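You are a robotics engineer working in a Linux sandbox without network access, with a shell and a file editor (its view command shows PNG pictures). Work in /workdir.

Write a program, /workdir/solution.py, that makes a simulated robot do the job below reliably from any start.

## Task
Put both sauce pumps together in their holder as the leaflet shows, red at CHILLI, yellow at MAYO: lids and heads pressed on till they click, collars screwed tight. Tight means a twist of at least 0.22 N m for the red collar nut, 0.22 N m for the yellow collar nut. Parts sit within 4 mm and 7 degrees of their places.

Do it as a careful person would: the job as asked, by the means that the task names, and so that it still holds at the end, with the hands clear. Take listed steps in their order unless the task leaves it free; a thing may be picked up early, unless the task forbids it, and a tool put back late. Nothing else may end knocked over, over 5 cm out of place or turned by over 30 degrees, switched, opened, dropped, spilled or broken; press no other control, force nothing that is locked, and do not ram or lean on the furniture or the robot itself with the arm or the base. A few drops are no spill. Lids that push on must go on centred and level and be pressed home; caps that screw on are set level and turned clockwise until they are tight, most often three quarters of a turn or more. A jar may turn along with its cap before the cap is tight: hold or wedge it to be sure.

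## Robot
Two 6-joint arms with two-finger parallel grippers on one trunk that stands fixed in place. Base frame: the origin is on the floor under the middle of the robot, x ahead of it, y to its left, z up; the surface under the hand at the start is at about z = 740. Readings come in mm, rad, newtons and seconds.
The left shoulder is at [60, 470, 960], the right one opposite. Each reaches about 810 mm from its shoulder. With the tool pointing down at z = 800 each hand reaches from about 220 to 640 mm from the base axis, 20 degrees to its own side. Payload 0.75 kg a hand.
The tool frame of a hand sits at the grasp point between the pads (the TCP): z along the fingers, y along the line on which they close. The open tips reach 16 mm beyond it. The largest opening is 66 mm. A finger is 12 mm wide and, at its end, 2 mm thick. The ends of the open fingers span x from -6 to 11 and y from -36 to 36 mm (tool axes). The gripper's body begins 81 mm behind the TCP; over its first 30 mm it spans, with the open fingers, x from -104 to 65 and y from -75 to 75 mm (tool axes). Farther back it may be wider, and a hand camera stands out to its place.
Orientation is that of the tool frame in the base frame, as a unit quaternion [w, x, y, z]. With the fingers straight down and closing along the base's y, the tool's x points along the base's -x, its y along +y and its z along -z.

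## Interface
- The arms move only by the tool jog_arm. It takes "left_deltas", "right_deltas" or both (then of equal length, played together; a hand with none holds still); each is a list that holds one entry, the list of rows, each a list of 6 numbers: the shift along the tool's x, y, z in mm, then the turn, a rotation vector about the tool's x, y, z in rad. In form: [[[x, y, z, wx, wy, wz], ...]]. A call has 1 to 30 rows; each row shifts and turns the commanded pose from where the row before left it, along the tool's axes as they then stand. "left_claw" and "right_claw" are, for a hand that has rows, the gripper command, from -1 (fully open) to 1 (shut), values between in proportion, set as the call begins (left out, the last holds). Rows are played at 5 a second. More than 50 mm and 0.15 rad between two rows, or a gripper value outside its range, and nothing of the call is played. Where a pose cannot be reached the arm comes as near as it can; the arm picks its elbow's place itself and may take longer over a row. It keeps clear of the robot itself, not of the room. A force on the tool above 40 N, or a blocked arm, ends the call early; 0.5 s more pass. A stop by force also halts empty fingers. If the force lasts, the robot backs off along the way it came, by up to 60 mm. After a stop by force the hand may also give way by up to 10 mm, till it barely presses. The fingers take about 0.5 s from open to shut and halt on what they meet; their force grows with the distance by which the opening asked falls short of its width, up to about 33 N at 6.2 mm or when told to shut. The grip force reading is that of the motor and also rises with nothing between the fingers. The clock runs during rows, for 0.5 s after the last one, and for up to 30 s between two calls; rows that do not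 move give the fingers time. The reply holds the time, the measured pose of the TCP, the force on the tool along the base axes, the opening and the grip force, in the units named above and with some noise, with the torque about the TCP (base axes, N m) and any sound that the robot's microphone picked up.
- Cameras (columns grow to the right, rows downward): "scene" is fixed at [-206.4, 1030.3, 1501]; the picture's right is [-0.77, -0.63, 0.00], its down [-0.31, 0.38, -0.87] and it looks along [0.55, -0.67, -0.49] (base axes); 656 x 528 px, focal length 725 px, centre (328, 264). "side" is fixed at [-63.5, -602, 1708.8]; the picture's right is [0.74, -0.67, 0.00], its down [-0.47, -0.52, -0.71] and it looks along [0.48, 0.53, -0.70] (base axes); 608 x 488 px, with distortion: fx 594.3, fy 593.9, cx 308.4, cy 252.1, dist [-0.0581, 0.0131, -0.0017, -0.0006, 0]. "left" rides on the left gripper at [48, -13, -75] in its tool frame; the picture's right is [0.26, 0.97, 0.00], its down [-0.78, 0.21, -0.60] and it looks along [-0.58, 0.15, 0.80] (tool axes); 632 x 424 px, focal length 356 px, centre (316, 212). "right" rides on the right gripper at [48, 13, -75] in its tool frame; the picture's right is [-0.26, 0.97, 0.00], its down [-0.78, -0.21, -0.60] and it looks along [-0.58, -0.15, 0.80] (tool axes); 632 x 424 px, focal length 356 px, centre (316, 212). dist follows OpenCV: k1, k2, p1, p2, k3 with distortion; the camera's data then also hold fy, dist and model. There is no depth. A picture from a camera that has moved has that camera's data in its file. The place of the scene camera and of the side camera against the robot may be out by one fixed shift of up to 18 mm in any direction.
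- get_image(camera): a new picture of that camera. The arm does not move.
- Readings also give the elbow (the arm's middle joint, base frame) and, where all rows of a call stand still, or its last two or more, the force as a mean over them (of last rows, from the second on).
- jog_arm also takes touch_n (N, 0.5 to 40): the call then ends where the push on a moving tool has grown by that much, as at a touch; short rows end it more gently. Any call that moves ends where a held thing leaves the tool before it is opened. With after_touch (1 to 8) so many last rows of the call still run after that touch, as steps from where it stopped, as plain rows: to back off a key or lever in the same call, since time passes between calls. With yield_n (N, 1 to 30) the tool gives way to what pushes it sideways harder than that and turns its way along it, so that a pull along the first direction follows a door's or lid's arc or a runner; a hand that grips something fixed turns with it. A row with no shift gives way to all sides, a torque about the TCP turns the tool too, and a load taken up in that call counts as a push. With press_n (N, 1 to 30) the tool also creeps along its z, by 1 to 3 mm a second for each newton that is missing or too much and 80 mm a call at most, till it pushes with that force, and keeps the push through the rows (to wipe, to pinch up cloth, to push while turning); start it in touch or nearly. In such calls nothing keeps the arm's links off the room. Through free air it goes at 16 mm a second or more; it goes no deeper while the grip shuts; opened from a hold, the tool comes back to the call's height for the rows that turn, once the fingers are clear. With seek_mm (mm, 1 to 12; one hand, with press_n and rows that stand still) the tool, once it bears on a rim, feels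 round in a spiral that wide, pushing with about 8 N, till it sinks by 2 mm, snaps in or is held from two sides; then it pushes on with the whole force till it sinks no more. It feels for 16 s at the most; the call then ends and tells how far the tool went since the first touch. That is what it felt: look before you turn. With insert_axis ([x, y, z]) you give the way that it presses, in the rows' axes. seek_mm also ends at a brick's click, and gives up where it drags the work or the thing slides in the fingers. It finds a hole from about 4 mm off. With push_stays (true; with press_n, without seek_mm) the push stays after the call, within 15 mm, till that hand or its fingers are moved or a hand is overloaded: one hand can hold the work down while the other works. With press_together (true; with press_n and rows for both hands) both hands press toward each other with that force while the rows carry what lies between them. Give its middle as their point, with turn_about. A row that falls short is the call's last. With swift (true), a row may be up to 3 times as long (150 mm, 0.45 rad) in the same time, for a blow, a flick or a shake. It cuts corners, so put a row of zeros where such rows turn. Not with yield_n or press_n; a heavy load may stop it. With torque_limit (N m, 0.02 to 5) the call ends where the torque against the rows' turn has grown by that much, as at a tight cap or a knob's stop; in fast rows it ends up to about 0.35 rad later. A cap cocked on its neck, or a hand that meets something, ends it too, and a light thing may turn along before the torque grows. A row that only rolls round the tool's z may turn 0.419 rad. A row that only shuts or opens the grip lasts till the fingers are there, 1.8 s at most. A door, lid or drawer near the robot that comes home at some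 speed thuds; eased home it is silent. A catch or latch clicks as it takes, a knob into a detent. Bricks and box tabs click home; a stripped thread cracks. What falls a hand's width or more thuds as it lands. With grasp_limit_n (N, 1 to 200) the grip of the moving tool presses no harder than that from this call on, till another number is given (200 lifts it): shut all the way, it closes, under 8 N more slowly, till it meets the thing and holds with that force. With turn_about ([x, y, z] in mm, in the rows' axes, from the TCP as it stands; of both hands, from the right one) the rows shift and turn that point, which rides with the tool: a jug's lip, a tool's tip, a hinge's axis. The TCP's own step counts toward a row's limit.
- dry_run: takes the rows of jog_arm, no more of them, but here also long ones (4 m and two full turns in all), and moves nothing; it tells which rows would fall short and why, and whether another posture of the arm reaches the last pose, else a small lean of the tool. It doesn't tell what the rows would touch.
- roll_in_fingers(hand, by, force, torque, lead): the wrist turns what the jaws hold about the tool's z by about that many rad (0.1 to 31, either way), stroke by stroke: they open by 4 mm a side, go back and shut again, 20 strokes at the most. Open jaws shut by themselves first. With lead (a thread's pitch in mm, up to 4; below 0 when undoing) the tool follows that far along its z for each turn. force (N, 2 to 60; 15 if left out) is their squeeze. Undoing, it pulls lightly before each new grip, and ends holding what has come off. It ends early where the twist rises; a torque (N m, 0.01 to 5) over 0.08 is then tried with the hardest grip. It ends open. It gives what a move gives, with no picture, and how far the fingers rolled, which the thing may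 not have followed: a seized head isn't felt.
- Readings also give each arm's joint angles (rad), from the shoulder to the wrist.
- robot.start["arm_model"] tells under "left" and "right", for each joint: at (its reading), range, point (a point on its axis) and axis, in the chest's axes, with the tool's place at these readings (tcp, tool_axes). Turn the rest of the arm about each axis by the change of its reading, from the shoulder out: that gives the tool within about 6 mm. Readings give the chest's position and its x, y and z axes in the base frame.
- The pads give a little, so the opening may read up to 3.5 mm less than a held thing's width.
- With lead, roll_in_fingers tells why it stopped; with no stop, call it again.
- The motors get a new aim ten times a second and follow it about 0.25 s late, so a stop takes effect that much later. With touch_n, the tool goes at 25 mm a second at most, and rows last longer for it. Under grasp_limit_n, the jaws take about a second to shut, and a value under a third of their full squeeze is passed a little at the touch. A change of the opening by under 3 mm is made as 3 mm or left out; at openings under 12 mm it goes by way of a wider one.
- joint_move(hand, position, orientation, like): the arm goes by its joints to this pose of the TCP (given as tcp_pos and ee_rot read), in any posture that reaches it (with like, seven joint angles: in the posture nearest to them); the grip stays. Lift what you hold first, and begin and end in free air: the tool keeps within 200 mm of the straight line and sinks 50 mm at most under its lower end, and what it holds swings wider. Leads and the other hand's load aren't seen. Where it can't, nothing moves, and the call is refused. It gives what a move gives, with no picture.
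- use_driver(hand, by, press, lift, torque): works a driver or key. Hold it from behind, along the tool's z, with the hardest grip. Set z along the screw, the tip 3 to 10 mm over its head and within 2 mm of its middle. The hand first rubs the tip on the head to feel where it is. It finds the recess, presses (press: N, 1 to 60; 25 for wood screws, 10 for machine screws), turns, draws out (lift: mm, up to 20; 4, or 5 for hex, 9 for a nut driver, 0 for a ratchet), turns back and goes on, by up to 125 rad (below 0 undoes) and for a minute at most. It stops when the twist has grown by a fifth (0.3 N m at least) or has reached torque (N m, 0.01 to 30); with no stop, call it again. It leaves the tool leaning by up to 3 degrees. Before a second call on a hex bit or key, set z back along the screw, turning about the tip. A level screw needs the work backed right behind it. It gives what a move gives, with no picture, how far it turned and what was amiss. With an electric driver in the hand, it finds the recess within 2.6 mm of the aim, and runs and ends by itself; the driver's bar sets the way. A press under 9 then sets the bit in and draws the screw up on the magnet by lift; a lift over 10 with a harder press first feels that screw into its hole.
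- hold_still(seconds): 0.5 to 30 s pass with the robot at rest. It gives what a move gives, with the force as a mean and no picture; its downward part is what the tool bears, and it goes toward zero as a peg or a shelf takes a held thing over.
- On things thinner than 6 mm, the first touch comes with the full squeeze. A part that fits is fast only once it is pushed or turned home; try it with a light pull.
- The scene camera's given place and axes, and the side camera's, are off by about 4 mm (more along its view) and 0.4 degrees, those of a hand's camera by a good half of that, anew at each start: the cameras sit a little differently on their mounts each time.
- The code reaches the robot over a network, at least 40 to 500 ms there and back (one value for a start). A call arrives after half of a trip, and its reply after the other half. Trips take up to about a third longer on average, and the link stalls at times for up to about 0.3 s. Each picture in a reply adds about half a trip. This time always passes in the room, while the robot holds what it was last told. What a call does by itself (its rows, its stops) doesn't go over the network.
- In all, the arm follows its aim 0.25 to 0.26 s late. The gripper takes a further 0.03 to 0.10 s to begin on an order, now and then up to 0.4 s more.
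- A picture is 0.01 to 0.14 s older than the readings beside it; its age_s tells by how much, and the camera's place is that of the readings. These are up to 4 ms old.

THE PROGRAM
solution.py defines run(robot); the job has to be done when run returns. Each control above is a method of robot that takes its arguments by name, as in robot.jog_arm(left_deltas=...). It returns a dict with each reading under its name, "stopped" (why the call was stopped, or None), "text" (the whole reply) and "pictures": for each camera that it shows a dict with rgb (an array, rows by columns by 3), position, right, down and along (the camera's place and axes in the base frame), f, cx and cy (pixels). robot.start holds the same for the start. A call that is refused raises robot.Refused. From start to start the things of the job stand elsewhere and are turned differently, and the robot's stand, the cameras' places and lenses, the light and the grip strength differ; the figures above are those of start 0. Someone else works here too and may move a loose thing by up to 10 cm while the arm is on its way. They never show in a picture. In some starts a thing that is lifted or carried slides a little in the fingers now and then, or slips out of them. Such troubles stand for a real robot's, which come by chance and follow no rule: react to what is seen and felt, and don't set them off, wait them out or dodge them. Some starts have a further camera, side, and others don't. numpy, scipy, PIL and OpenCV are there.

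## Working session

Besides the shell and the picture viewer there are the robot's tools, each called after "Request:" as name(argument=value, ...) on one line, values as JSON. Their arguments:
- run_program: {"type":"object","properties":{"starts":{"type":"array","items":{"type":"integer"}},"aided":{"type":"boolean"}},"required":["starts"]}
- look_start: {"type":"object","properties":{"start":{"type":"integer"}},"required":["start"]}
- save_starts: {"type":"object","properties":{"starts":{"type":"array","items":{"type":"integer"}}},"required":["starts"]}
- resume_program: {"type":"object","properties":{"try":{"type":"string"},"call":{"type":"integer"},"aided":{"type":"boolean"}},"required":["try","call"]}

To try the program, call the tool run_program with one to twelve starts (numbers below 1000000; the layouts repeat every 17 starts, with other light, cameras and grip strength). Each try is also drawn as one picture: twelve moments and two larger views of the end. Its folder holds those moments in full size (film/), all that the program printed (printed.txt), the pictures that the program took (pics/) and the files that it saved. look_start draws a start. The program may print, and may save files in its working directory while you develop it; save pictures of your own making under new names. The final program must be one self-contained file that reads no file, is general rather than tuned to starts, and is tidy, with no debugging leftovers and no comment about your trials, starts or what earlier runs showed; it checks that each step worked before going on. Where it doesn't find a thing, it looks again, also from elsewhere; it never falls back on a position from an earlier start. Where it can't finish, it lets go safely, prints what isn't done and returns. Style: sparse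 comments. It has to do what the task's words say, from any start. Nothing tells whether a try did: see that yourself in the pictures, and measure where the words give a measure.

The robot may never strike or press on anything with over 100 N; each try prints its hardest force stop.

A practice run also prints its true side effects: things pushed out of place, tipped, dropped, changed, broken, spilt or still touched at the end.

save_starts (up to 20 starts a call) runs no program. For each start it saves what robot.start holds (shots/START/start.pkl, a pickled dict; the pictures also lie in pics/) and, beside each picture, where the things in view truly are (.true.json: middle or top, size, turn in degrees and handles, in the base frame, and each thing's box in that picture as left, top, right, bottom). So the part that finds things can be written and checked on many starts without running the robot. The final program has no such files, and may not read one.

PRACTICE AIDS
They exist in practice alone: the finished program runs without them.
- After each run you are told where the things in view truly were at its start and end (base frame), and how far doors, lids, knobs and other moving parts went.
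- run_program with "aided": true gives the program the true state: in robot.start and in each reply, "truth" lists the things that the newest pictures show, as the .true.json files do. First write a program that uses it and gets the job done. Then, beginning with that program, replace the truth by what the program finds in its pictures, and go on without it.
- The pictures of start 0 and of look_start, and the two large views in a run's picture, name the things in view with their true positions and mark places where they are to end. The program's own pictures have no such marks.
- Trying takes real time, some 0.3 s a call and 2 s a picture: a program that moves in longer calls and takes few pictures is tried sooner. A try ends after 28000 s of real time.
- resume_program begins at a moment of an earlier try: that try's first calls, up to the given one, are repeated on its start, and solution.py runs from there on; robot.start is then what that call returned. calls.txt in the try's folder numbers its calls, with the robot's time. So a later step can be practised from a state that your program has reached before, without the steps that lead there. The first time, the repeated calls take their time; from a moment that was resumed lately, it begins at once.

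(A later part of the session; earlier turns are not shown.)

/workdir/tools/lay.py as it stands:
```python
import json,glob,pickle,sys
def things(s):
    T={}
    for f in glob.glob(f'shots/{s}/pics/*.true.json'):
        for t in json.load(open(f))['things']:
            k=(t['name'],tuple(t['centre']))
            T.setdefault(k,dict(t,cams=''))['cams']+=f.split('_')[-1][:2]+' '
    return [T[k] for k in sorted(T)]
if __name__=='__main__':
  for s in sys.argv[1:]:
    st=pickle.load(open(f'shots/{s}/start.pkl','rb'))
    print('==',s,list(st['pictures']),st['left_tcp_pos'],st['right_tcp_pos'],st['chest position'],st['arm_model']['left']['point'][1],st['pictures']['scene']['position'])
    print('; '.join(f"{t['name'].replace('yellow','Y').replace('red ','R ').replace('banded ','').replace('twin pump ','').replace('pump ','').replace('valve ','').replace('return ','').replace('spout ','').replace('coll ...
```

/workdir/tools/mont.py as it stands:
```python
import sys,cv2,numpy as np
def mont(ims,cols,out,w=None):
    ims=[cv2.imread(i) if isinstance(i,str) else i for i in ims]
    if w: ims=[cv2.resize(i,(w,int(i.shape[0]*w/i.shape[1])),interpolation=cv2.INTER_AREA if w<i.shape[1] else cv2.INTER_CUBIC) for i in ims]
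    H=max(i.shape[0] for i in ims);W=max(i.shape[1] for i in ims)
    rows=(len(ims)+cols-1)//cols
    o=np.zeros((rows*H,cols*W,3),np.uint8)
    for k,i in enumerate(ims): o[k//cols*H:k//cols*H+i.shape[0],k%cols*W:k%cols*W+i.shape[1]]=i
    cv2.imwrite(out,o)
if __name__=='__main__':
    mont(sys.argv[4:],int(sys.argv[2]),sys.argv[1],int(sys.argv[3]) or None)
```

```bash
cd /workdir; ls runs/002_start0 runs/002_start0/*/; cut -c1-420 runs/002_start0/printed.txt | grep -v right_ ; head -5 runs/002_start0/calls.txt | cut -c1-300
```

```text
runs/002_start0:
calls.txt
film
film.png
pics
printed.txt
solution.py

runs/002_start0/film/:
00_0s.png
01_0s.png
02_5s.png
03_5s.png
04_11s.png
05_11s.png
06_18s.png
07_18s.png
08_23s.png
09_23s.png
10_23s.png
11_23s.png

runs/002_start0/pics/:
000_left.json
000_left.png
000_right.json
000_right.png
000_scene.json
000_scene.png
000_side.json
000_side.png
003_left.json
003_left.png
007_left.json
007_left.png
010_left.json
010_left.png
014_left.json
014_left.png
017_left.json
017_left.png
021_left.json
021_left.png
024_left.json
024_left.png
/workdir/runs/002_start0 ['Refused', 'start']
[{'name': 'twin pump holder', 'centre': [480.0, 108.0, 767.0], 'size': [236.0, 120.0, 55.0], 'yaw': 151.0, 'tilt': 0, 'foot_top_z': [740.0, 795.0]}, {'name': 'red banded jar', 'centre': [717.0, 480.0, 803.0], 'size': [84.0, 84.0, 110.0], 'yaw': 92.0, 'tilt': 0, 'foot_top_z': [748.0, 858.0]}, {'name': 'pump barrel', 'centre': [616.0, 485.0, 812.0], 'size': [39.0, 39.0, 129.0], 'yaw': -90.0, 'tilt': 0, 'foot_top_z': [7
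move 1.1 2.5 [-0.4  0.2  6.6] [-0.7  0.4  0.5] [0.5, -0.4, 0.9] [0.06, 0.04, 0.04] [1.141, 0.394, 0.0, 1.538, -1.154, 1.03, 1.712] None []
time: 2.5
left_tcp_pos: [419.6, 60.2, 1006.6]
left_ee_rot: [0.497, -0.007, 0.868, -0.003]
left_force: [0.5, -0.4, 0.9]
left_torque: [0.06, 0.04, 0.04]
left_gripper_width: 65.9
left_grip_force: 0.1
left_joint angles: [1.141, 0.394, 0.0, 1.538, -1.154, 1.03, 1.712]
left_elbow: [130.8, 315.1, 1213.9]
left joints allow a turn about the tool's z of: [4.712, -1.222]
chest position: [0.1, -0.1, 960.1]
chest axes: [[1.0, 0.0, 0.0], [0.0, 1.0, 0.0], [0.0, 0.0, 1.0]]
zero 3.5 [0. 0. 7.] [-0.6  0.3  0.4] [0.0, 0.1, 1.0] [0.02, 0.02, 0.07] [1.141, 0.394, 0.0, 1.539, -1.161, 1.03, 1.714] None []
img 0.5751993656158447 ['stopped', 'text', 'taken', 'truth', 'pictures']
taken {'position': array([ 331.2,   46.6, 1004.5]), 'right': array([-0.1355,  0.963 , -0.2331]), 'down': array([-0.1256,  0.2167,  0.9682]), 'along': array([0.9827, 0.1604, 0.0915]), 'f': 356.0, 'cx': 316.0, 'cy': 212.0, 'age_s': 0.02}
move 0.7 5.3 [-1.6 -0.3  6.3] [-1.   0.4  0.3] [0.9, -0.9, 1.0] [0.02, 0.07, -0.01] [0.934, 0.52, 0.0, 1.717, -1.92, 1.023, 2.325] None []
zero 6.4 [-1.4 -1.1  6.3] [-0.8  0.   0. ] [0.8, -1.3, 1.0] [0.0, 0.09, -0.01] [0.934, 0.524, 0.0, 1.719, -1.93, 1.025, 2.327] None []
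img 0.48531389236450195 ['stopped', 'text', 'taken', 'truth', 'pictures']
move 0.6 7.9 [-1.   2.2  0. ] [ 0.1  0.3 -0.1] [-1.4, 3.7, 0.8] [-0.02, 0.01, -0.06] [1.044, 0.763, 0.0, 1.281, -1.738, 1.059, 2.063] None []
zero 9.0 [-0.5  1.7  0.5] [-0.1  0.3 -0.1] [-2.6, 4.3, 0.8] [0.0, -0.01, -0.05] [1.044, 0.766, 0.0, 1.274, -1.737, 1.059, 2.059] None []
img 0.5462090969085693 ['stopped', 'text', 'taken', 'truth', 'pictures']
move 0.6 10.5 [4.8 0.9 6.8] [-0.9  0.1  0.3] [0.3, 0.0, 0.7] [0.04, 0.05, -0.02] [1.066, 0.899, 0.0, 1.307, -1.733, 1.063, 2.218] None []
zero 11.6 [4.6 2.1 5.4] [-0.5  0.1  0.5] [0.0, 1.1, 1.9] [-0.03, 0.03, -0.03] [1.066, 0.902, 0.0, 1.307, -1.733, 1.066, 2.217] None []
img 0.4550619125366211 ['stopped', 'text', 'taken', 'truth', 'pictures']
move 0.6 13.3 [-0.2 -1.2 -6.8] [0.6 0.7 0.4] [3.3, -3.1, -2.7] [0.02, 0.03, 0.06] [0.953, 0.705, 0.0, 1.791, -1.967, 1.061, 2.531] None []
zero 14.3 [-0.6 -1.2 -6. ] [0.4 0.8 0.2] [1.1, -3.5, -2.4] [0.0, -0.03, 0.06] [0.953, 0.7, 0.0, 1.794, -1.97, 1.058, 2.532] None []
img 0.5200150012969971 ['stopped', 'text', 'taken', 'truth', 'pictures']
move 1.4 17.8 [-2.6 -1.2 -0.2] [-0.1  0.2 -0.1] [-5.5, 4.4, -1.5] [-0.05, -0.03, 0.04] [0.721, 0.597, 0.0, 0.892, 0.005, 1.656, 0.719] None []
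zero 18.9 [-2.9 -1.2  0.1] [ 0.   0.3 -0.1] [-5.1, 3.8, -2.0] [0.02, -0.06, 0.03] [0.721, 0.599, 0.0, 0.888, 0.005, 1.662, 0.717] None []
img 0.5050463676452637 ['stopped', 'text', 'taken', 'truth', 'pictures']
move 1.0 21.4 [ 1.1  0.8 -6.6] [-0.9  1.4  0.3] [3.2, -0.6, 0.0] [0.04, 0.06, 0.02] [0.166, 0.216, 0.0, 1.721, -0.052, 0.883, 0.199] None []
zero 22.5 [ 1.   0.6 -6.8] [-1.   1.2  0.2] [2.7, -1.3, 0.0] [0.03, 0.06, 0.0] [0.166, 0.216, 0.0, 1.723, -0.049, 0.881, 0.195] None []
img 0.6243574619293213 ['stopped', 'text', 'taken', 'truth', 'pictures']
{'stopped': None, 'text': 'left hand would fall short: row 1 (row 1: the arm is stretched; short by 129.0 mm and 0.0 rad; no clear posture reaches the last pose from here)', 'left hand would fall short': 'row 1 (row 1: the arm is stretched; short by 129.0 mm and 0.0 rad; no clear posture reaches the last pose from here)', 'truth': [{'name': 'twin pump holder', 'centre': [480.0, 108.0, 767.0], 'size': [236.0, 120.0, 5
1 2.5 s jog_arm
2 3.5 s jog_arm
3 3.7 s get_image
4 5.3 s jog_arm
5 6.4 s jog_arm
```

```bash
cd /workdir; P=runs/002_start0/pics; python3 tools/mont.py view/a.png 2 900 $P/003_left.png $P/007_left.png $P/010_left.png $P/014_left.png $P/017_left.png $P/024_left.png
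```

```text
(no output)
```

View /workdir/view/a.png

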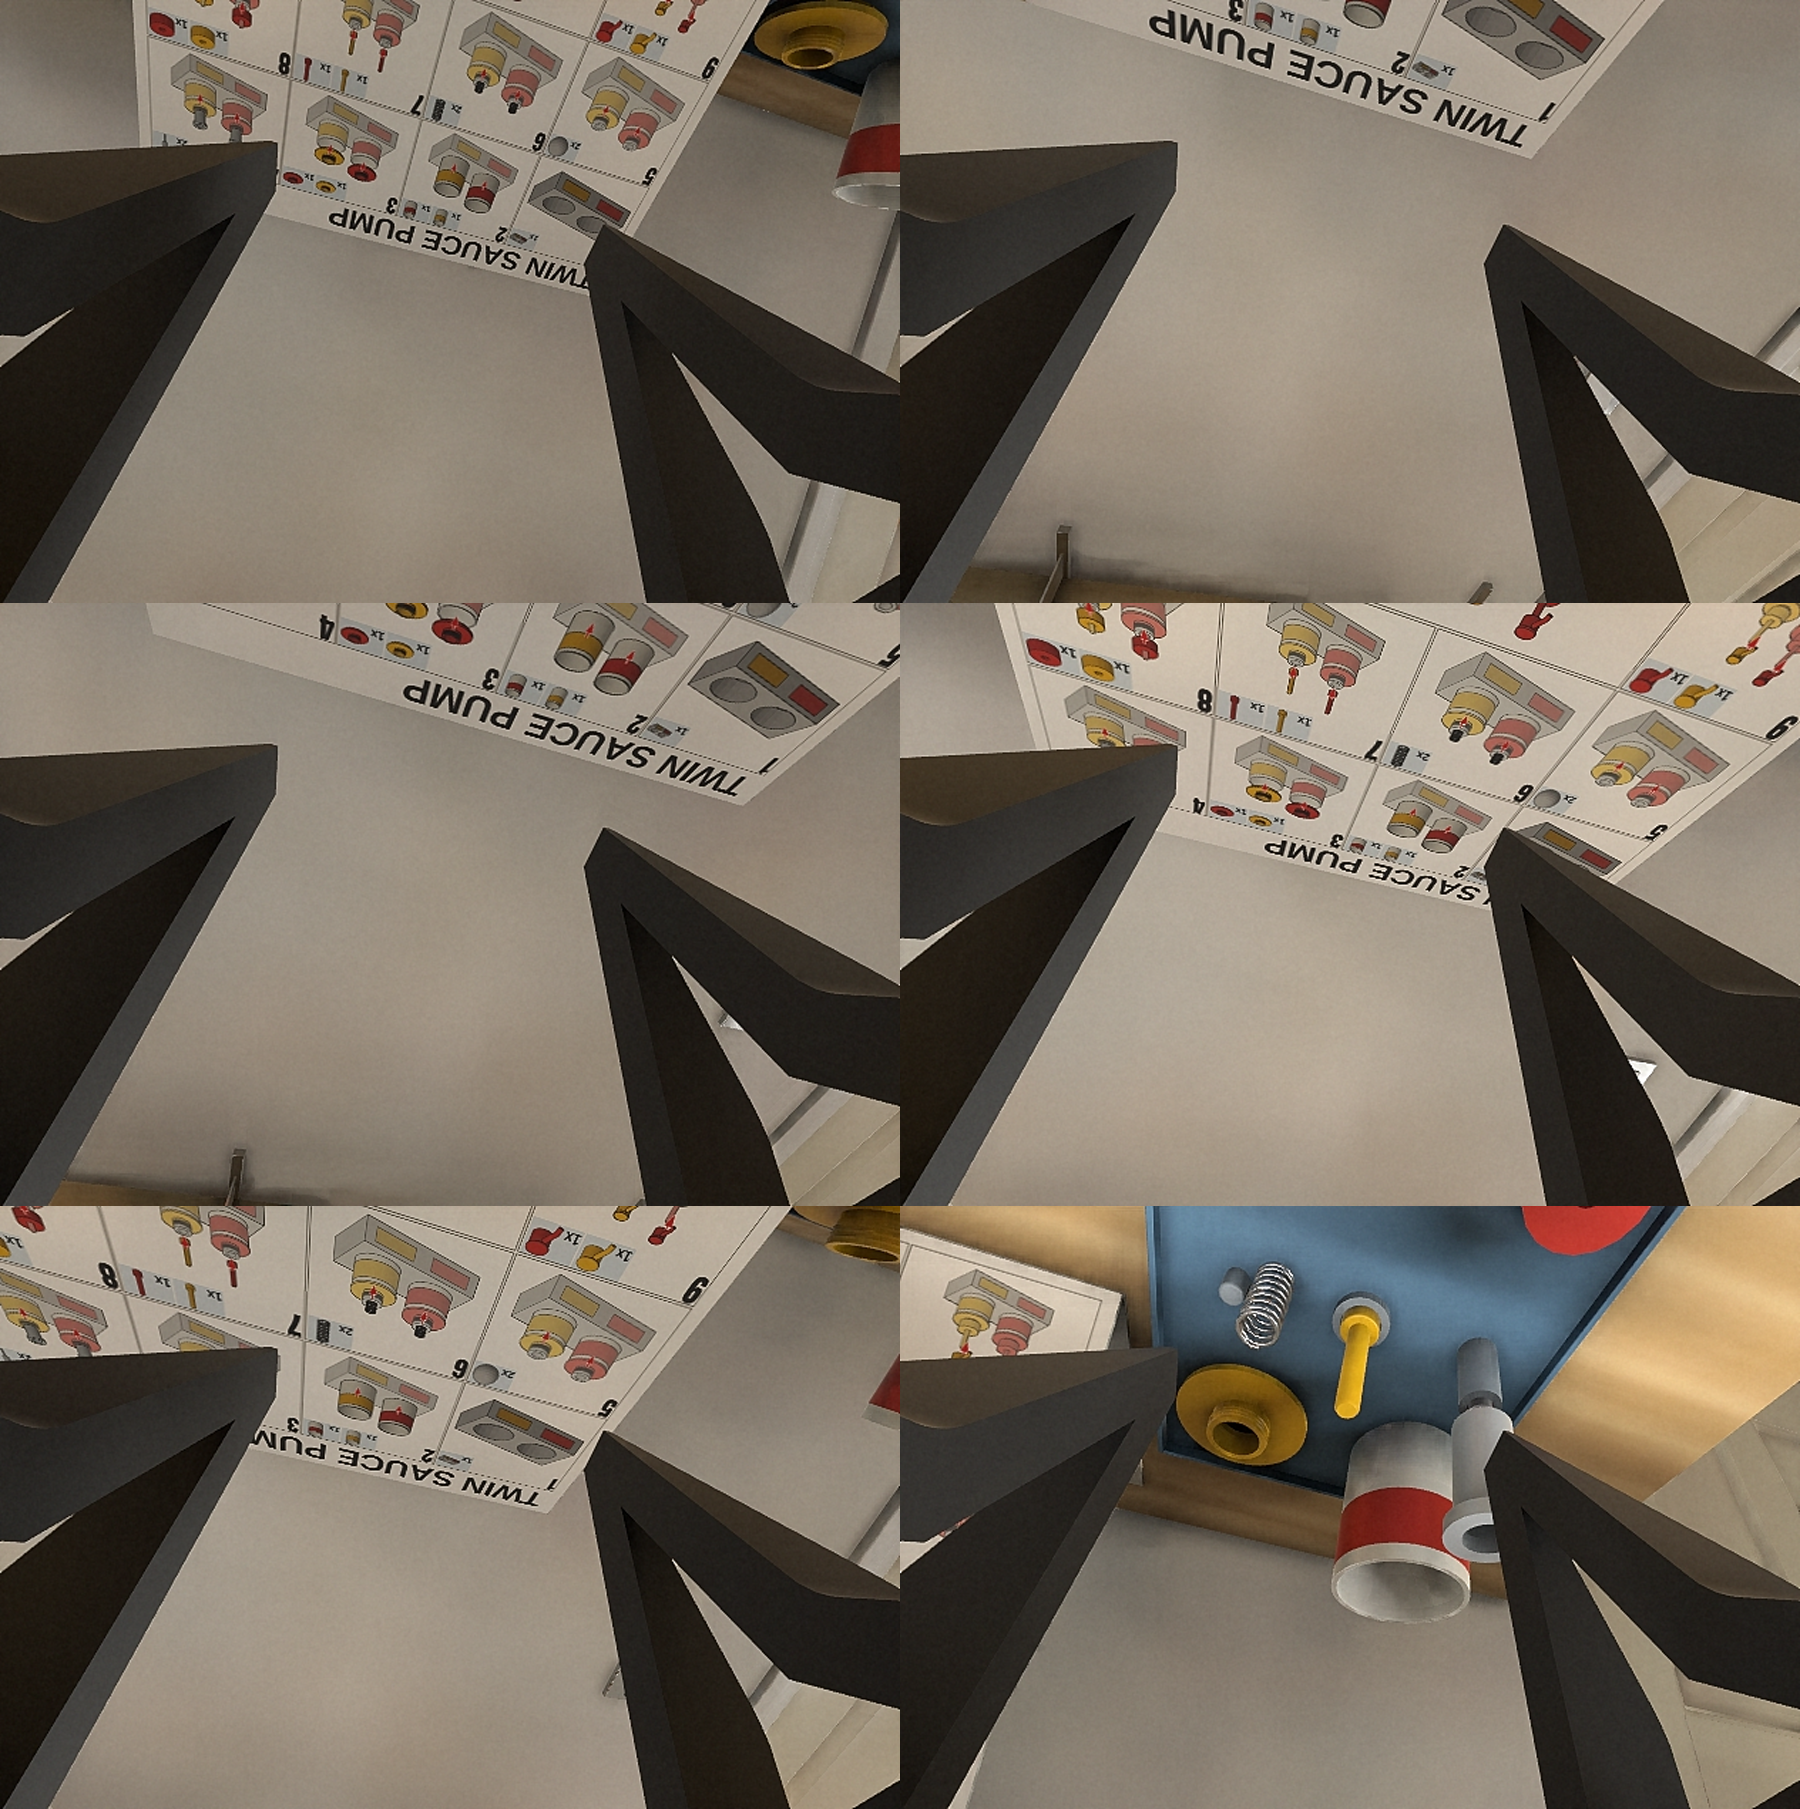

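```bash
cd /workdir; python3 - <<'E'
s=open('solution.py').read()
s=s[:s.index('def run')]+'''
def run(robot):
    s=robot.start
    p=np.array(s['left_tcp_pos']);R=Rq(s['left_ee_rot'])
    for p1,R1 in [((480,70,990),down(-15,25,-15)),((580,170,930),down(-15,25,-15)),((570,10,930),down(-15,35,-15)),((570,170,850),down(-15,20,-15)),((560,60,850),down(-15,20,-15)),((540,-30,830),down(-25,30,-30)),((450,130,1000),down(0,0,0))]:
        p1=np.array(p1,float)
        r=robot.jog_arm(left_deltas=[rows(p,R,p1,R1)+[[0]*6]*2]);p,R=p1,R1
        print(r['left_tcp_pos'])
        r=robot.get_image(camera='left')
'''
open('solution.py','w').write(s)
E
```

```text
(no output)
```

Request:
run_program(starts=[0], aided=true)

```text
start 0: the program ran to its end; ended at 16 s after 14 calls; force stops 0; side effects: none; picture: runs/003_start0/film.png
truly, at the start (base frame, mm): twin pump holder middle [480.0, 108.0, 767.0], turned 151.0 degrees; red banded jar middle [717.0, 480.0, 803.0], turned 92.0 degrees; pump barrel middle [616.0, 485.0, 812.0], turned -90.0 degrees; valve ball middle [440.0, 281.0, 747.0], turned 23.0 degrees; return spring middle [609.0, 365.0, 772.0], turned 12.0 degrees; red plunger middle [624.0, -144.0, 778.0], turned 7.0 degrees; yellow banded jar middle [711.0, -219.0, 803.0], turned -90.0 degrees; pump barrel middle [625.0, -251.0, 769.0], turned -33.0 degrees; valve ball middle [488.0, -230.0, 755.0], turned 167.0 degrees; return spring middle [584.0, -372.0, 772.0], turned 57.0 degrees; yellow plunger middle [616.0, 415.0, 786.0], turned -90.0 degrees; red jar lid middle [711.0, -331.0, 762.0], turned -90.0 degrees; red collar nut middle [516.0, 483.0, 759.0], turned -90.0 degrees; red spout head middle [340.0, 312.0, 753.0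], turned -114.0 degrees; yellow jar lid middle [711.0, 359.0, 762.0], turned -90.0 degrees; yellow collar nut middle [336.0, -182.0, 751.0], turned -171.0 degrees
truly, at the end (base frame, mm): twin pump holder middle [480.0, 108.0, 767.0], turned 151.0 degrees; red banded jar middle [717.0, 480.0, 803.0], turned 92.0 degrees; pump barrel middle [616.0, 485.0, 812.0], turned -90.0 degrees; valve ball middle [440.0, 281.0, 747.0], turned 23.0 degrees; return spring middle [609.0, 365.0, 772.0], turned 12.0 degrees; red plunger middle [624.0, -144.0, 778.0], turned 7.0 degrees; yellow banded jar middle [711.0, -219.0, 803.0], turned -90.0 degrees; pump barrel middle [625.0, -251.0, 769.0], turned -33.0 degrees; valve ball middle [488.0, -230.0, 755.0], turned 167.0 degrees; return spring middle [584.0, -372.0, 772.0], turned 57.0 degrees; yellow plunger middle [616.0, 415.0, 786.0], turned -90.0 degrees; red jar lid middle [711.0, -331.0, 762.0], turned -90.0 degrees; red collar nut middle [516.0, 483.0, 759.0], turned -90.0 degrees; red spout head middle [340.0, 312.0, 753.0], turned -114.0 degrees; yellow jar lid middle [711.0, 359.0, 762.0], turned -90.0 degrees; yellow collar nut middle [336.0, -182.0, 751.0], turned -171.0 degrees
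[475.5, 69.7, 989.9]
[580.9, 171.3, 928.6]
[570.7, 9.4, 928.0]
[568.5, 166.7, 836.1]
[557.2, 58.8, 849.4]
[538.0, -30.6, 827.7]
[452.5, 127.6, 991.0]
```

```bash
cd /workdir; python3 - <<'E'
import sys,glob,cv2; sys.path.insert(0,'tools')
from mont import mont
f=sorted(glob.glob('runs/003_start0/pics/*left.png'))[1:7]
mont([cv2.imread(x)[::-1,::-1] for x in f],2,'view/a.png',900)
E
```

```text
(no output)
```

View /workdir/view/a.png

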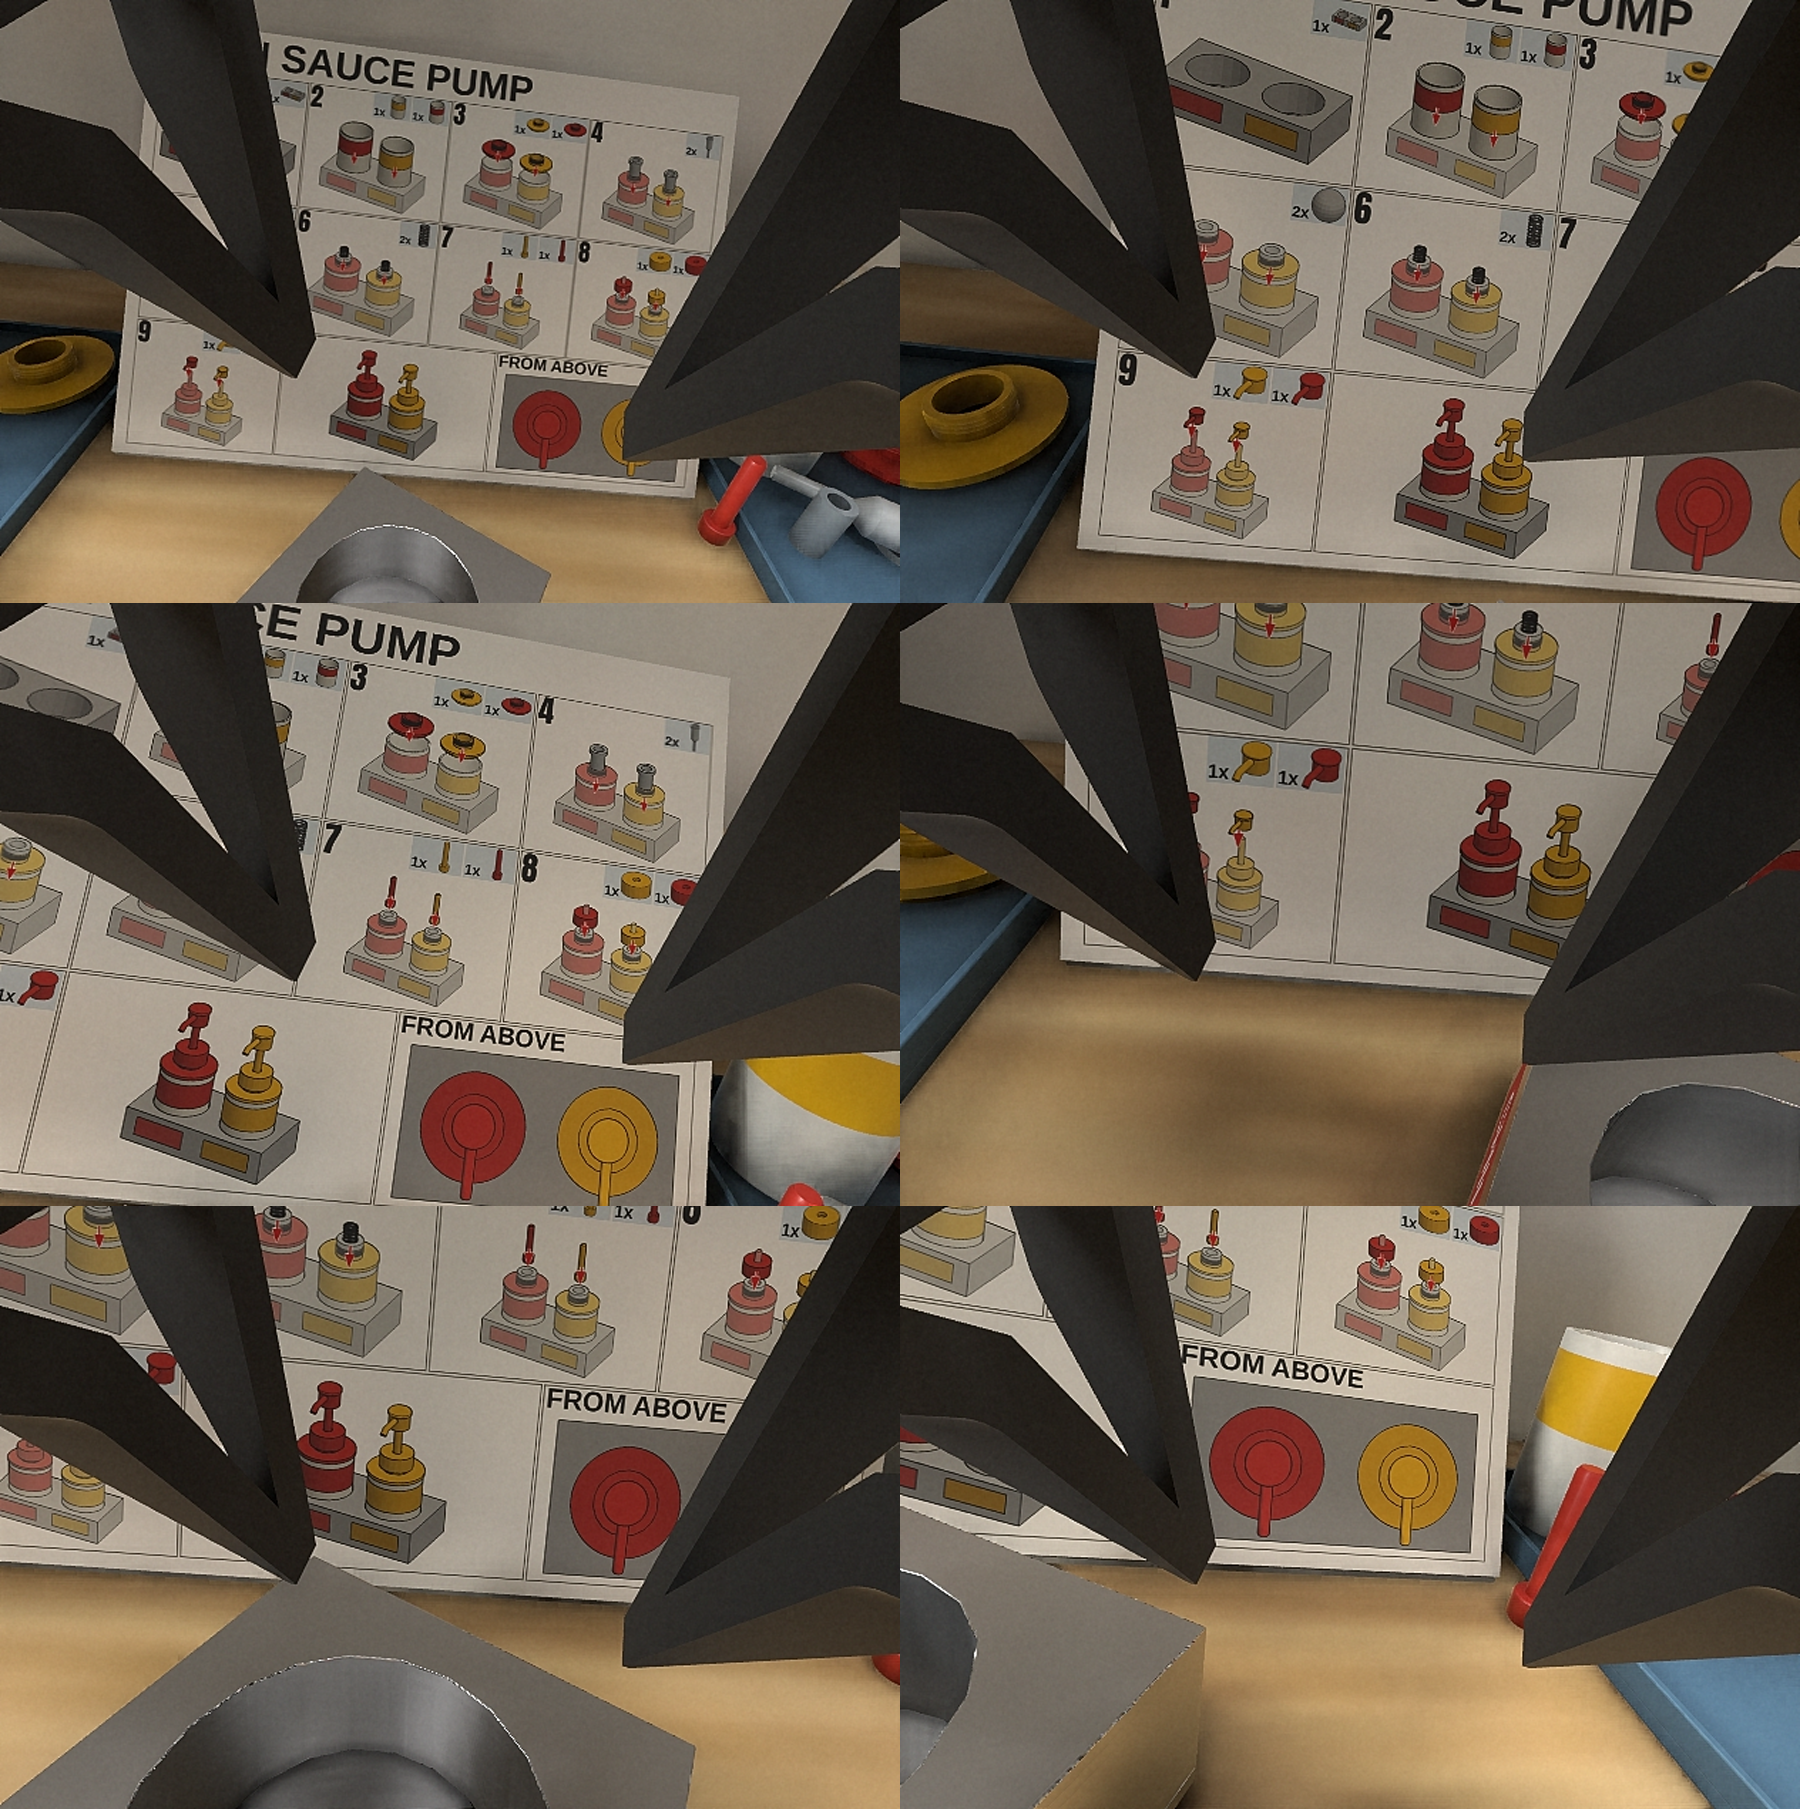

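Request:
save_starts(starts=[17,18,19,20,21,22,23,24,25,26,34,51,1000,2001,30002,400003,555,777,888,999])

```text
shots/17: start.pkl, pics/000_scene.true.json, pics/000_right.true.json, pics/000_left.true.json, pics/000_side.true.json
shots/18: start.pkl, pics/000_scene.true.json, pics/000_right.true.json, pics/000_left.true.json, pics/000_side.true.json
shots/19: start.pkl, pics/000_scene.true.json, pics/000_right.true.json, pics/000_left.true.json, pics/000_side.true.json
shots/20: start.pkl, pics/000_scene.true.json, pics/000_right.true.json, pics/000_left.true.json, pics/000_side.true.json
shots/21: start.pkl, pics/000_scene.true.json, pics/000_right.true.json, pics/000_left.true.json, pics/000_side.true.json
shots/22: start.pkl, pics/000_scene.true.json, pics/000_right.true.json, pics/000_left.true.json, pics/000_side.true.json
shots/23: start.pkl, pics/000_scene.true.json, pics/000_right.true.json, pics/000_left.true.json, pics/000_side.true.json
shots/24: start.pkl, pics/000_scene.true.json, pics/000_right.true.json, pics/000_left.true.json, pics/000_side.true.json
shots/25: start.pkl, pics/000_scene.true.json, pics/000_right.true.json, pics/000_left.true.json, pics/000_side.true.json
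shots/26: start.pkl, pics/000_scene.true.json, pics/000_right.true.json, pics/000_left.true.json, pics/000_side.true.json
shots/34: start.pkl, pics/000_scene.true.json, pics/000_right.true.json, pics/000_left.true.json, pics/000_side.true.json
shots/51: start.pkl, pics/000_scene.true.json, pics/000_right.true.json, pics/000_left.true.json, pics/000_side.true.json
shots/1000: start.pkl, pics/000_scene.true.json, pics/000_right.true.json, pics/000_left.true.json, pics/000_side.true.json
shots/2001: start.pkl, pics/000_scene.true.json, pics/000_right.true.json, pics/000_left.true.json, pics/000_side.true.json
shots/30002: start.pkl, pics/000_scene.true.json, pics/000_right.true.json, pics/000_left.true.json, pics/000_side.true.json
shots/400003: start.pkl, pics/000_scene.true.json, pics/000_right.true.json, pics/000_left.true.json, pics/000_side.true.json
shots/555: start.pkl, pics/000_scene.true.json, pics/000_right.true.json, pics/000_left.true.json, pics/000_side.true.json
shots/777: start.pkl, pics/000_scene.true.json, pics/000_right.true.json, pics/000_left.true.json, pics/000_side.true.json
shots/888: start.pkl, pics/000_scene.true.json, pics/000_right.true.json, pics/000_left.true.json, pics/000_side.true.json
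shots/999: start.pkl, pics/000_scene.true.json, pics/000_right.true.json, pics/000_left.true.json, pics/000_side.true.json
```

```bash
cd /workdir; python3 tools/lay.py 17 18 34 1000 | cut -c1-420; python3 - <<'E'
import pickle,glob,numpy as np
from scipy.spatial.transform import Rotation as Rot
for d in sorted(glob.glob('shots/*'),key=lambda d:int(d[6:]))[::2]:
    s=pickle.load(open(d+'/start.pkl','rb'))
    o=d[6:]+' '
    for c,p in s['pictures'].items():
        o+=f"{c[:2]} {p['rgb'].shape[:2]} f{p['f']:.0f}"+(f" k{p['dist'][0]:.2f}" if 'dist' in p else '')+' | '
    q=s['left_ee_rot'];R=Rot.from_quat([*q[1:],q[0]]).as_matrix();p=s['pictures']['left']
    print(o,(R.T@(p['position']-s['left_tcp_pos'])).round(1),(R.T@p['along']).round(3))
E
```

```text
== 17 ['scene', 'right', 'left', 'side'] [315.0, 161.6, 1046.8] [380.7, -168.7, 970.1] [0.0, 0.0, 959.8] [60.0, 470.0, 0.0] [  20.7  865.4 1270.7]
barrel 616,485,748; barrel 625,-251,749 y-33 T90; R jar 717,480,748; R nut 516,483,748; R lid 711,-331,748; R plunger 624,-144,740; R head 340,312,740; spring 584,-372,748; spring 609,365,748; holder 480,108,740 y151; ball 440,281,740; ball 488,-230,748; Y jar 711,-219,748; Y nut 336,-182,740; Y lid 711,359,748; Y plunger 616,415,748
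== 18 ['scene', 'right', 'left', 'side'] [263.0, 121.8, 1073.8] [324.7, -138.4, 1040.8] [-0.0, 0.1, 960.2] [60.0, 470.0, 0.0] [ 670.8 -926.4 1151.2]
barrel 566,-255,748; barrel 567,460,727 y117 T80; R jar 661,421,748; R nut 466,433,748; R lid 678,-384,747 y-109 T2; R plunger 540,-334,748; R head 378,234,740; spring 538,-385,748; spring 566,295,748; holder 502,-10,740 y89; ball 385,311,740; ball 404,-298,740; Y jar 661,-269,748; Y nut 492,-252,748; Y lid 652,314,748; Y plunger 511,372,748
== 34 ['scene', 'right', 'left', 'side'] [310.3, 731.3, 991.1] [339.1, -93.8, 969.5] [-0.1, 0.0, 960.0] [60.0, 470.0, 0.0] [ 164.3 -820.3 1162.5]
barrel 616,485,748; barrel 625,-251,749 y-33 T90; R jar 717,480,748; R nut 516,483,748; R lid 711,-331,748; R plunger 624,-144,740; R head 340,312,740; spring 584,-372,748; spring 609,365,748; holder 480,108,740 y151; ball 488,-230,748; Y jar 711,-219,748; Y nut 336,-182,740; Y lid 711,359,748; Y plunger 616,415,748; Y head 546,-301,748
== 1000 ['scene', 'right', 'left', 'side'] [272.6, 97.9, 1063.1] [263.3, -119.3, 1076.4] [-0.2, -0.2, 960.0] [60.0, 470.0, 0.0] [ 141.9  883.9 1110.3]
barrel 511,293,739 y87 T86; barrel 537,-295,738 y-8 T88; R jar 651,383,748; R nut 455,387,748; R lid 661,-431,748; R plunger 566,-375,748; R head 444,183,740; spring 518,246,748; spring 566,-445,748; holder 434,42,740 y-5; ball 404,-374,740; ball 478,247,748; Y jar 659,-307,748; Y nut 464,-331,748; Y lid 656,271,748; Y plunger 541,358,748
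0 sc (528, 656) f725 | ri (424, 632) f356 | le (424, 632) f356 | si (488, 608) f594 k-0.06 |  [ 47.9 -12.6 -76.1] [-0.575  0.152  0.804]
2 sc (528, 656) f714 | ri (424, 632) f356 | le (424, 632) f356 | si (488, 608) f521 k-0.06 |  [ 47.6 -12.8 -75.8] [-0.576  0.151  0.803]
4 sc (528, 656) f641 | ri (424, 632) f356 | le (424, 632) f356 | si (488, 608) f410 k-0.06 |  [ 47.7 -12.6 -75.8] [-0.576  0.152  0.803]
6 sc (528, 656) f682 | ri (424, 632) f356 | le (424, 632) f356 | si (488, 608) f629 k-0.06 |  [ 47.9 -13.2 -76.1] [-0.576  0.151  0.803]
8 sc (528, 656) f711 | ri (424, 632) f356 | le (424, 632) f356 | si (488, 608) f505 k-0.06 |  [ 47.3 -12.3 -75.6] [-0.579  0.151  0.801]
10 sc (528, 656) f667 | ri (424, 632) f356 | le (424, 632) f356 | si (488, 608) f629 k-0.06 |  [ 48.2 -12.6 -75.4] [-0.578  0.151  0.802]
12 sc (528, 656) f710 | ri (424, 632) f356 | le (424, 632) f356 | si (488, 608) f452 k-0.06 |  [ 47.5 -12.3 -75.9] [-0.576  0.154  0.802]
14 sc (528, 656) f571 | ri (424, 632) f356 | le (424, 632) f356 | si (488, 608) f419 k-0.06 |  [ 47.6 -12.4 -75.5] [-0.575  0.152  0.804]
16 sc (528, 656) f677 | ri (424, 632) f356 | le (424, 632) f356 | si (488, 608) f629 k-0.06 |  [ 47.4 -12.5 -75.8] [-0.577  0.153  0.802]
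18 sc (528, 656) f639 | ri (424, 632) f356 | le (424, 632) f356 | si (488, 608) f513 k-0.06 |  [ 47.9 -12.5 -75.7] [-0.577  0.152  0.803]
20 sc (528, 656) f705 | ri (424, 632) f356 | le (424, 632) f356 | si (488, 608) f448 k-0.06 |  [ 47.8 -12.9 -75.8] [-0.576  0.154  0.803]
22 sc (528, 656) f596 | ri (424, 632) f356 | le (424, 632) f356 | si (488, 608) f629 k-0.06 |  [ 47.9 -12.5 -75.9] [-0.577  0.153  0.802]
24 sc (528, 656) f725 | ri (424, 632) f356 | le (424, 632) f356 | si (488, 608) f413 k-0.06 |  [ 47.9 -12.7 -75.8] [-0.576  0.153  0.803]
26 sc (528, 656) f583 | ri (424, 632) f356 | le (424, 632) f356 | si (488, 608) f437 k-0.06 |  [ 48.1 -12.4 -75.4] [-0.578  0.152  0.802]
51 sc (528, 656) f680 | ri (424, 632) f356 | le (424, 632) f356 | si (488, 608) f629 k-0.06 |  [ 47.5 -12.9 -76.2] [-0.575  0.154  0.804]
777 sc (528, 656) f666 | ri (424, 632) f356 | le (424, 632) f356 | si (488, 608) f567 k-0.06 |  [ 47.6 -12.6 -75.7] [-0.575  0.154  0.803]
999 sc (528, 656) f725 | ri (424, 632) f356 | le (424, 632) f356 | si (488, 608) f629 k-0.06 |  [ 47.4 -12.6 -75.8] [-0.577  0.152  0.803]
2001 sc (528, 656) f681 | ri (424, 632) f356 | le (424, 632) f356 | si (488, 608) f430 k-0.06 |  [ 48.  -12.9 -75.9] [-0.577  0.153  0.802]
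400003 sc (528, 656) f725 | ri (424, 632) f356 | le (424, 632) f356 | si (488, 608) f492 k-0.06 |  [ 47.8 -12.7 -75.7] [-0.577  0.151  0.802]
```

```bash
cd /workdir; mkdir -p src exp; cat > src/kin0.py <<'E'
import numpy as np, cv2, pickle, time
from scipy.spatial.transform import Rotation as Rot
def Rq(q): return Rot.from_quat([q[1],q[2],q[3],q[0]]).as_matrix()
def rot(v): return cv2.Rodrigues(np.asarray(v,float))[0]
def log(R): return Rot.from_matrix(R).as_rotvec()
def Rz(a): return rot([0,0,a])
def Ry(a): return rot([0,a,0])
SH={'left':np.array([60.,470,960]),'right':np.array([60.,-470,960])}
def canon(side,j):
    s=-1 if side=='left' else 1
    return np.array([s*j[0],j[1],j[3],s*j[4],j[5],s*j[6]])
def fk(side,q):
    R1=Rz(q[0]);R2=R1@Ry(q[1]);R3=R2@Ry(q[2]);R=R3@Rz(q[3])@Ry(q[4])@Rz(q[5])
    return SH[side]+R2@[59.55,0,300]+R3@[0,0,300]+R@[0,0,199.8],R
def ik(side,p,R):
    w=p-199.8*R[:,2]-SH[side];yaw=np.arctan2(w[1],w[0]);r=np.hypot(w[0],w[1]);d=np.linalg.norm(w)
    L=np.hypot(59.55,300);b=np.arctan2(59.55,300)
    c=(d*d-L*L-300**2)/(2*L*300)
    if abs(c)>0.985: return None
    e=np.arccos(c);a=np.arctan2(r,w[2])-np.arctan2(300*np.sin(e),L+300*np.cos(e))
    M=(Rz(yaw)@Ry(a+e)).T@R
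    return np.array([yaw,a-b,e+b,np.arctan2(M[1,2],M[0,2]),np.arccos(np.clip(M[2,2],-1,1)),np.arctan2(M[2,1],-M[2,0])])
def down(yaw=0,lean=0,ldir=0):
    a=np.radians(ldir); ax=np.array([np.sin(a),-np.cos(a),0])
    return rot(ax*np.radians(lean))@Rz(np.radians(yaw))@np.diag([-1.,1,-1])
def rows(p0,R0,p1,R1,step=40,ang=0.13):
    rv=log(R0.T@R1)
    n=int(max(1,np.ceil(np.linalg.norm(p1-p0)/step),np.ceil(np.linalg.norm(rv)/ang)))
    out=[];R=R0
    for i in range(n):
        out.append([*map(float,R.T@(p1-p0)/n),*map(float,rv/n)]);R=R@rot(rv/n)
    return out
E
cat > exp/calib.py <<'E'
def run(robot):
    s=robot.start; rng=np.random.default_rng(1); L=[]
    P={h:(np.array(s[h+'_tcp_pos']),Rq(s[h+'_ee_rot'])) for h in SH}
    def go(h,p,R,**k):
        rr=rows(*P[h],np.array(p,float),R)+[[0]*6]*3;P[h]=(np.array(p,float),R)
        while rr: r=robot.jog_arm(**{h+'_deltas':[rr[:30]]},**k);rr=rr[30:]
        return r
    for h,sg in (('left',1),('right',-1)): go(h,(330,sg*520,1050),down())
    for h,sg in (('left',1),('right',-1)):
        n=0
        while n<45:
            y=sg*(480-n*12+rng.uniform(-60,60))
            p=np.array([rng.uniform(300,540),y,rng.uniform(930 if abs(y)>100 else 860,1100)])
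            R=down(rng.uniform(-60,60)-sg*20,rng.uniform(0,35),rng.uniform(-180,180))
            q=ik(h,p,R)
            if q is None or abs(q[5])>2.6 or q[4]>2.1 or q[4]<0.3: continue
            n+=1
            r=go(h,p,R);im=robot.get_image(camera=h)['pictures'][h]
            r.pop('truth',0)
            L.append(dict(h=h,cmd=(p,R),r=r,im=im))
        go(h,(330,sg*200,1050),down());go(h,(330,sg*520,1050),down())
    pickle.dump(L,open('log.pkl','wb'))
E
cat src/kin0.py exp/calib.py > solution.py
```

```text
(no output)
```

Request:
run_program(starts=[0,2,9], aided=true)

```text
start 0: the program ran to its end; ended at 286 s after 186 calls; force stops 0; side effects: none; picture: runs/005_start0/film.png
truly, at the start (base frame, mm): twin pump holder middle [480.0, 108.0, 767.0], turned 151.0 degrees; red banded jar middle [717.0, 480.0, 803.0], turned 92.0 degrees; pump barrel middle [616.0, 485.0, 812.0], turned -90.0 degrees; valve ball middle [440.0, 281.0, 747.0], turned 23.0 degrees; return spring middle [609.0, 365.0, 772.0], turned 12.0 degrees; red plunger middle [624.0, -144.0, 778.0], turned 7.0 degrees; yellow banded jar middle [711.0, -219.0, 803.0], turned -90.0 degrees; pump barrel middle [625.0, -251.0, 769.0], turned -33.0 degrees; valve ball middle [488.0, -230.0, 755.0], turned 167.0 degrees; return spring middle [584.0, -372.0, 772.0], turned 57.0 degrees; yellow plunger middle [616.0, 415.0, 786.0], turned -90.0 degrees; red jar lid middle [711.0, -331.0, 762.0], turned -90.0 degrees; red collar nut middle [516.0, 483.0, 759.0], turned -90.0 degrees; red spout head middle [340.0, 312.0, 753.0], turned -114.0 degrees; yellow jar lid middle [711.0, 359.0, 762.0], turned -90.0 degrees; yellow collar nut middle [336.0, -182.0,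 751.0], turned -171.0 degrees
truly, at the end (base frame, mm): twin pump holder middle [480.0, 108.0, 767.0], turned 151.0 degrees; red banded jar middle [717.0, 480.0, 803.0], turned 92.0 degrees; pump barrel middle [616.0, 485.0, 812.0], turned -90.0 degrees; valve ball middle [440.0, 281.0, 747.0], turned 23.0 degrees; return spring middle [609.0, 365.0, 772.0], turned 12.0 degrees; red plunger middle [624.0, -144.0, 778.0], turned 7.0 degrees; yellow banded jar middle [711.0, -219.0, 803.0], turned -90.0 degrees; pump barrel middle [625.0, -251.0, 769.0], turned -33.0 degrees; valve ball middle [488.0, -230.0, 755.0], turned 167.0 degrees; return spring middle [584.0, -372.0, 772.0], turned 57.0 degrees; yellow plunger middle [616.0, 415.0, 786.0], turned -90.0 degrees; red jar lid middle [711.0, -331.0, 762.0], turned -90.0 degrees; red collar nut middle [516.0, 483.0, 759.0], turned -90.0 degrees; red spout head middle [340.0, 312.0, 753.0], turned -114.0 degrees; yellow jar lid middle [711.0, 359.0, 762.0], turned -90.0 degrees; yellow collar nut middle [336.0, -182.0, 751.0], turned -171.0 degrees

start 2: the program ran to its end; ended at 347 s after 186 calls; force stops 0; side effects: none; picture: runs/005_start2/film.png
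truly, at the start (base frame, mm): twin pump holder middle [481.0, 97.0, 767.0], turned -30.0 degrees; red banded jar middle [711.0, 421.0, 803.0], turned -90.0 degrees; pump barrel middle [642.0, 514.0, 761.0], turned 45.0 degrees; valve ball middle [418.0, 303.0, 747.0], turned -149.0 degrees; return spring middle [566.0, 286.0, 772.0], turned -13.0 degrees; red plunger middle [585.0, -427.0, 786.0], turned 107.0 degrees; yellow banded jar middle [738.0, -288.0, 803.0], turned -93.0 degrees; pump barrel middle [644.0, -269.0, 812.0], turned -93.0 degrees; valve ball middle [479.0, -312.0, 747.0], turned -23.0 degrees; return spring middle [637.0, -435.0, 772.0], turned -48.0 degrees; yellow plunger middle [586.0, 352.0, 786.0], turned -145.0 degrees; red jar lid middle [732.0, -400.0, 762.0], turned -93.0 degrees; red collar nut middle [539.0, 436.0, 759.0], turned -166.0 degrees; red spout head middle [509.0, 297.0, 761.0], turned 176.0 degrees; yellow jar lid middle [711.0, 309.0, 762.0], turned -90.0 degrees; yellow collar nut middle [409.0, -263.0, 751.0], turned -36.0 degrees
truly, at the end (base frame, mm): twin pump holder middle [481.0, 97.0, 767.0], turned -30.0 degrees; red banded jar middle [711.0, 421.0, 803.0], turned -90.0 degrees; pump barrel middle [642.0, 514.0, 761.0], turned 45.0 degrees; valve ball middle [418.0, 303.0, 747.0], turned -149.0 degrees; return spring middle [566.0, 286.0, 772.0], turned -13.0 degrees; red plunger middle [585.0, -427.0, 786.0], turned 107.0 degrees; yellow banded jar middle [738.0, -288.0, 803.0], turned -93.0 degrees; pump barrel middle [644.0, -269.0, 812.0], turned -93.0 degrees; valve ball middle [479.0, -312.0, 747.0], turned -23.0 degrees; return spring middle [637.0, -435.0, 772.0], turned -48.0 degrees; yellow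 plunger middle [586.0, 352.0, 786.0], turned -145.0 degrees; red jar lid middle [732.0, -400.0, 762.0], turned -93.0 degrees; red collar nut middle [539.0, 436.0, 759.0], turned -166.0 degrees; red spout head middle [509.0, 297.0, 761.0], turned 176.0 degrees; yellow jar lid middle [711.0, 309.0, 762.0], turned -90.0 degrees; yellow collar nut middle [409.0, -263.0, 751.0], turned -36.0 degrees

start 9: the program ran to its end; ended at 262 s after 186 calls; force stops 0; side effects: none; picture: runs/005_start9/film.png
truly, at the start (base frame, mm): twin pump holder middle [543.0, -69.0, 767.0], turned -91.0 degrees; red banded jar middle [692.0, 395.0, 803.0], turned -87.0 degrees; pump barrel middle [597.0, 404.0, 812.0], turned -87.0 degrees; valve ball middle [465.0, 138.0, 747.0], turned -159.0 degrees; return spring middle [608.0, 239.0, 772.0], turned 89.0 degrees; red plunger middle [567.0, -447.0, 786.0], turned -29.0 degrees; yellow banded jar middle [711.0, -319.0, 803.0], turned -90.0 degrees; pump barrel middle [595.0, -279.0, 764.0], turned -27.0 degrees; valve ball middle [542.0, -342.0, 755.0], turned 16.0 degrees; return spring middle [619.0, -474.0, 772.0], turned -62.0 degrees; yellow plunger middle [564.0, 335.0, 786.0], turned -15.0 degrees; red jar lid middle [711.0, -431.0, 762.0], turned -90.0 degrees; red collar nut middle [481.0, 409.0, 759.0], turned 179.0 degrees; red spout head middle [454.0, 287.0, 761.0], turned -105.0 degrees; yellow jar lid middle [697.0, 283.0, 762.0], turned -87.0 degrees; yellow collar nut middle [299.0, -344.0, 751.0], turned 5.0 degrees
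truly, at the end (base frame, mm): twin pump holder middle [543.0, -69.0, 767.0], turned -91.0 degrees; red banded jar middle [692.0, 395.0, 803.0], turned -87.0 degrees; pump barrel middle [597.0, 404.0, 812.0], turned -87.0 degrees; valve ball middle [465.0, 138.0, 747.0], turned -159.0 degrees; return spring middle [608.0, 239.0, 772.0], turned 89.0 degrees; red plunger middle [567.0, -447.0, 786.0], turned -29.0 degrees; yellow banded jar middle [711.0, -319.0, 803.0], turned -90.0 degrees; pump barrel middle [595.0, -279.0, 764.0], turned -27.0 degrees; valve ball middle [542.0, -342.0, 755.0], turned 16.0 degrees; return spring middle [619.0, -474.0, 772.0], turned -62.0 degrees; yellow plunger middle [564.0, 335.0, 786.0], turned -15.0 degrees; red jar lid middle [711.0, -431.0, 762.0], turned -90.0 degrees; red collar nut middle [481.0, 409.0, 759.0], turned 179.0 degrees; red spout head middle [454.0, 287.0, 761.0], turned -105.0 degrees; yellow jar lid middle [697.0, 283.0, 762.0], turned -87.0 degrees; yellow collar nut middle [299.0, -344.0, 751.0], turned 5.0 degrees
```

```bash
ls /workdir/runs; df -h /workdir | tail -1
```

```text
002_start0
003_start0
005_start0
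005_start2
005_start9
/dev/vda        252G  1.9G   80G   3% /
```

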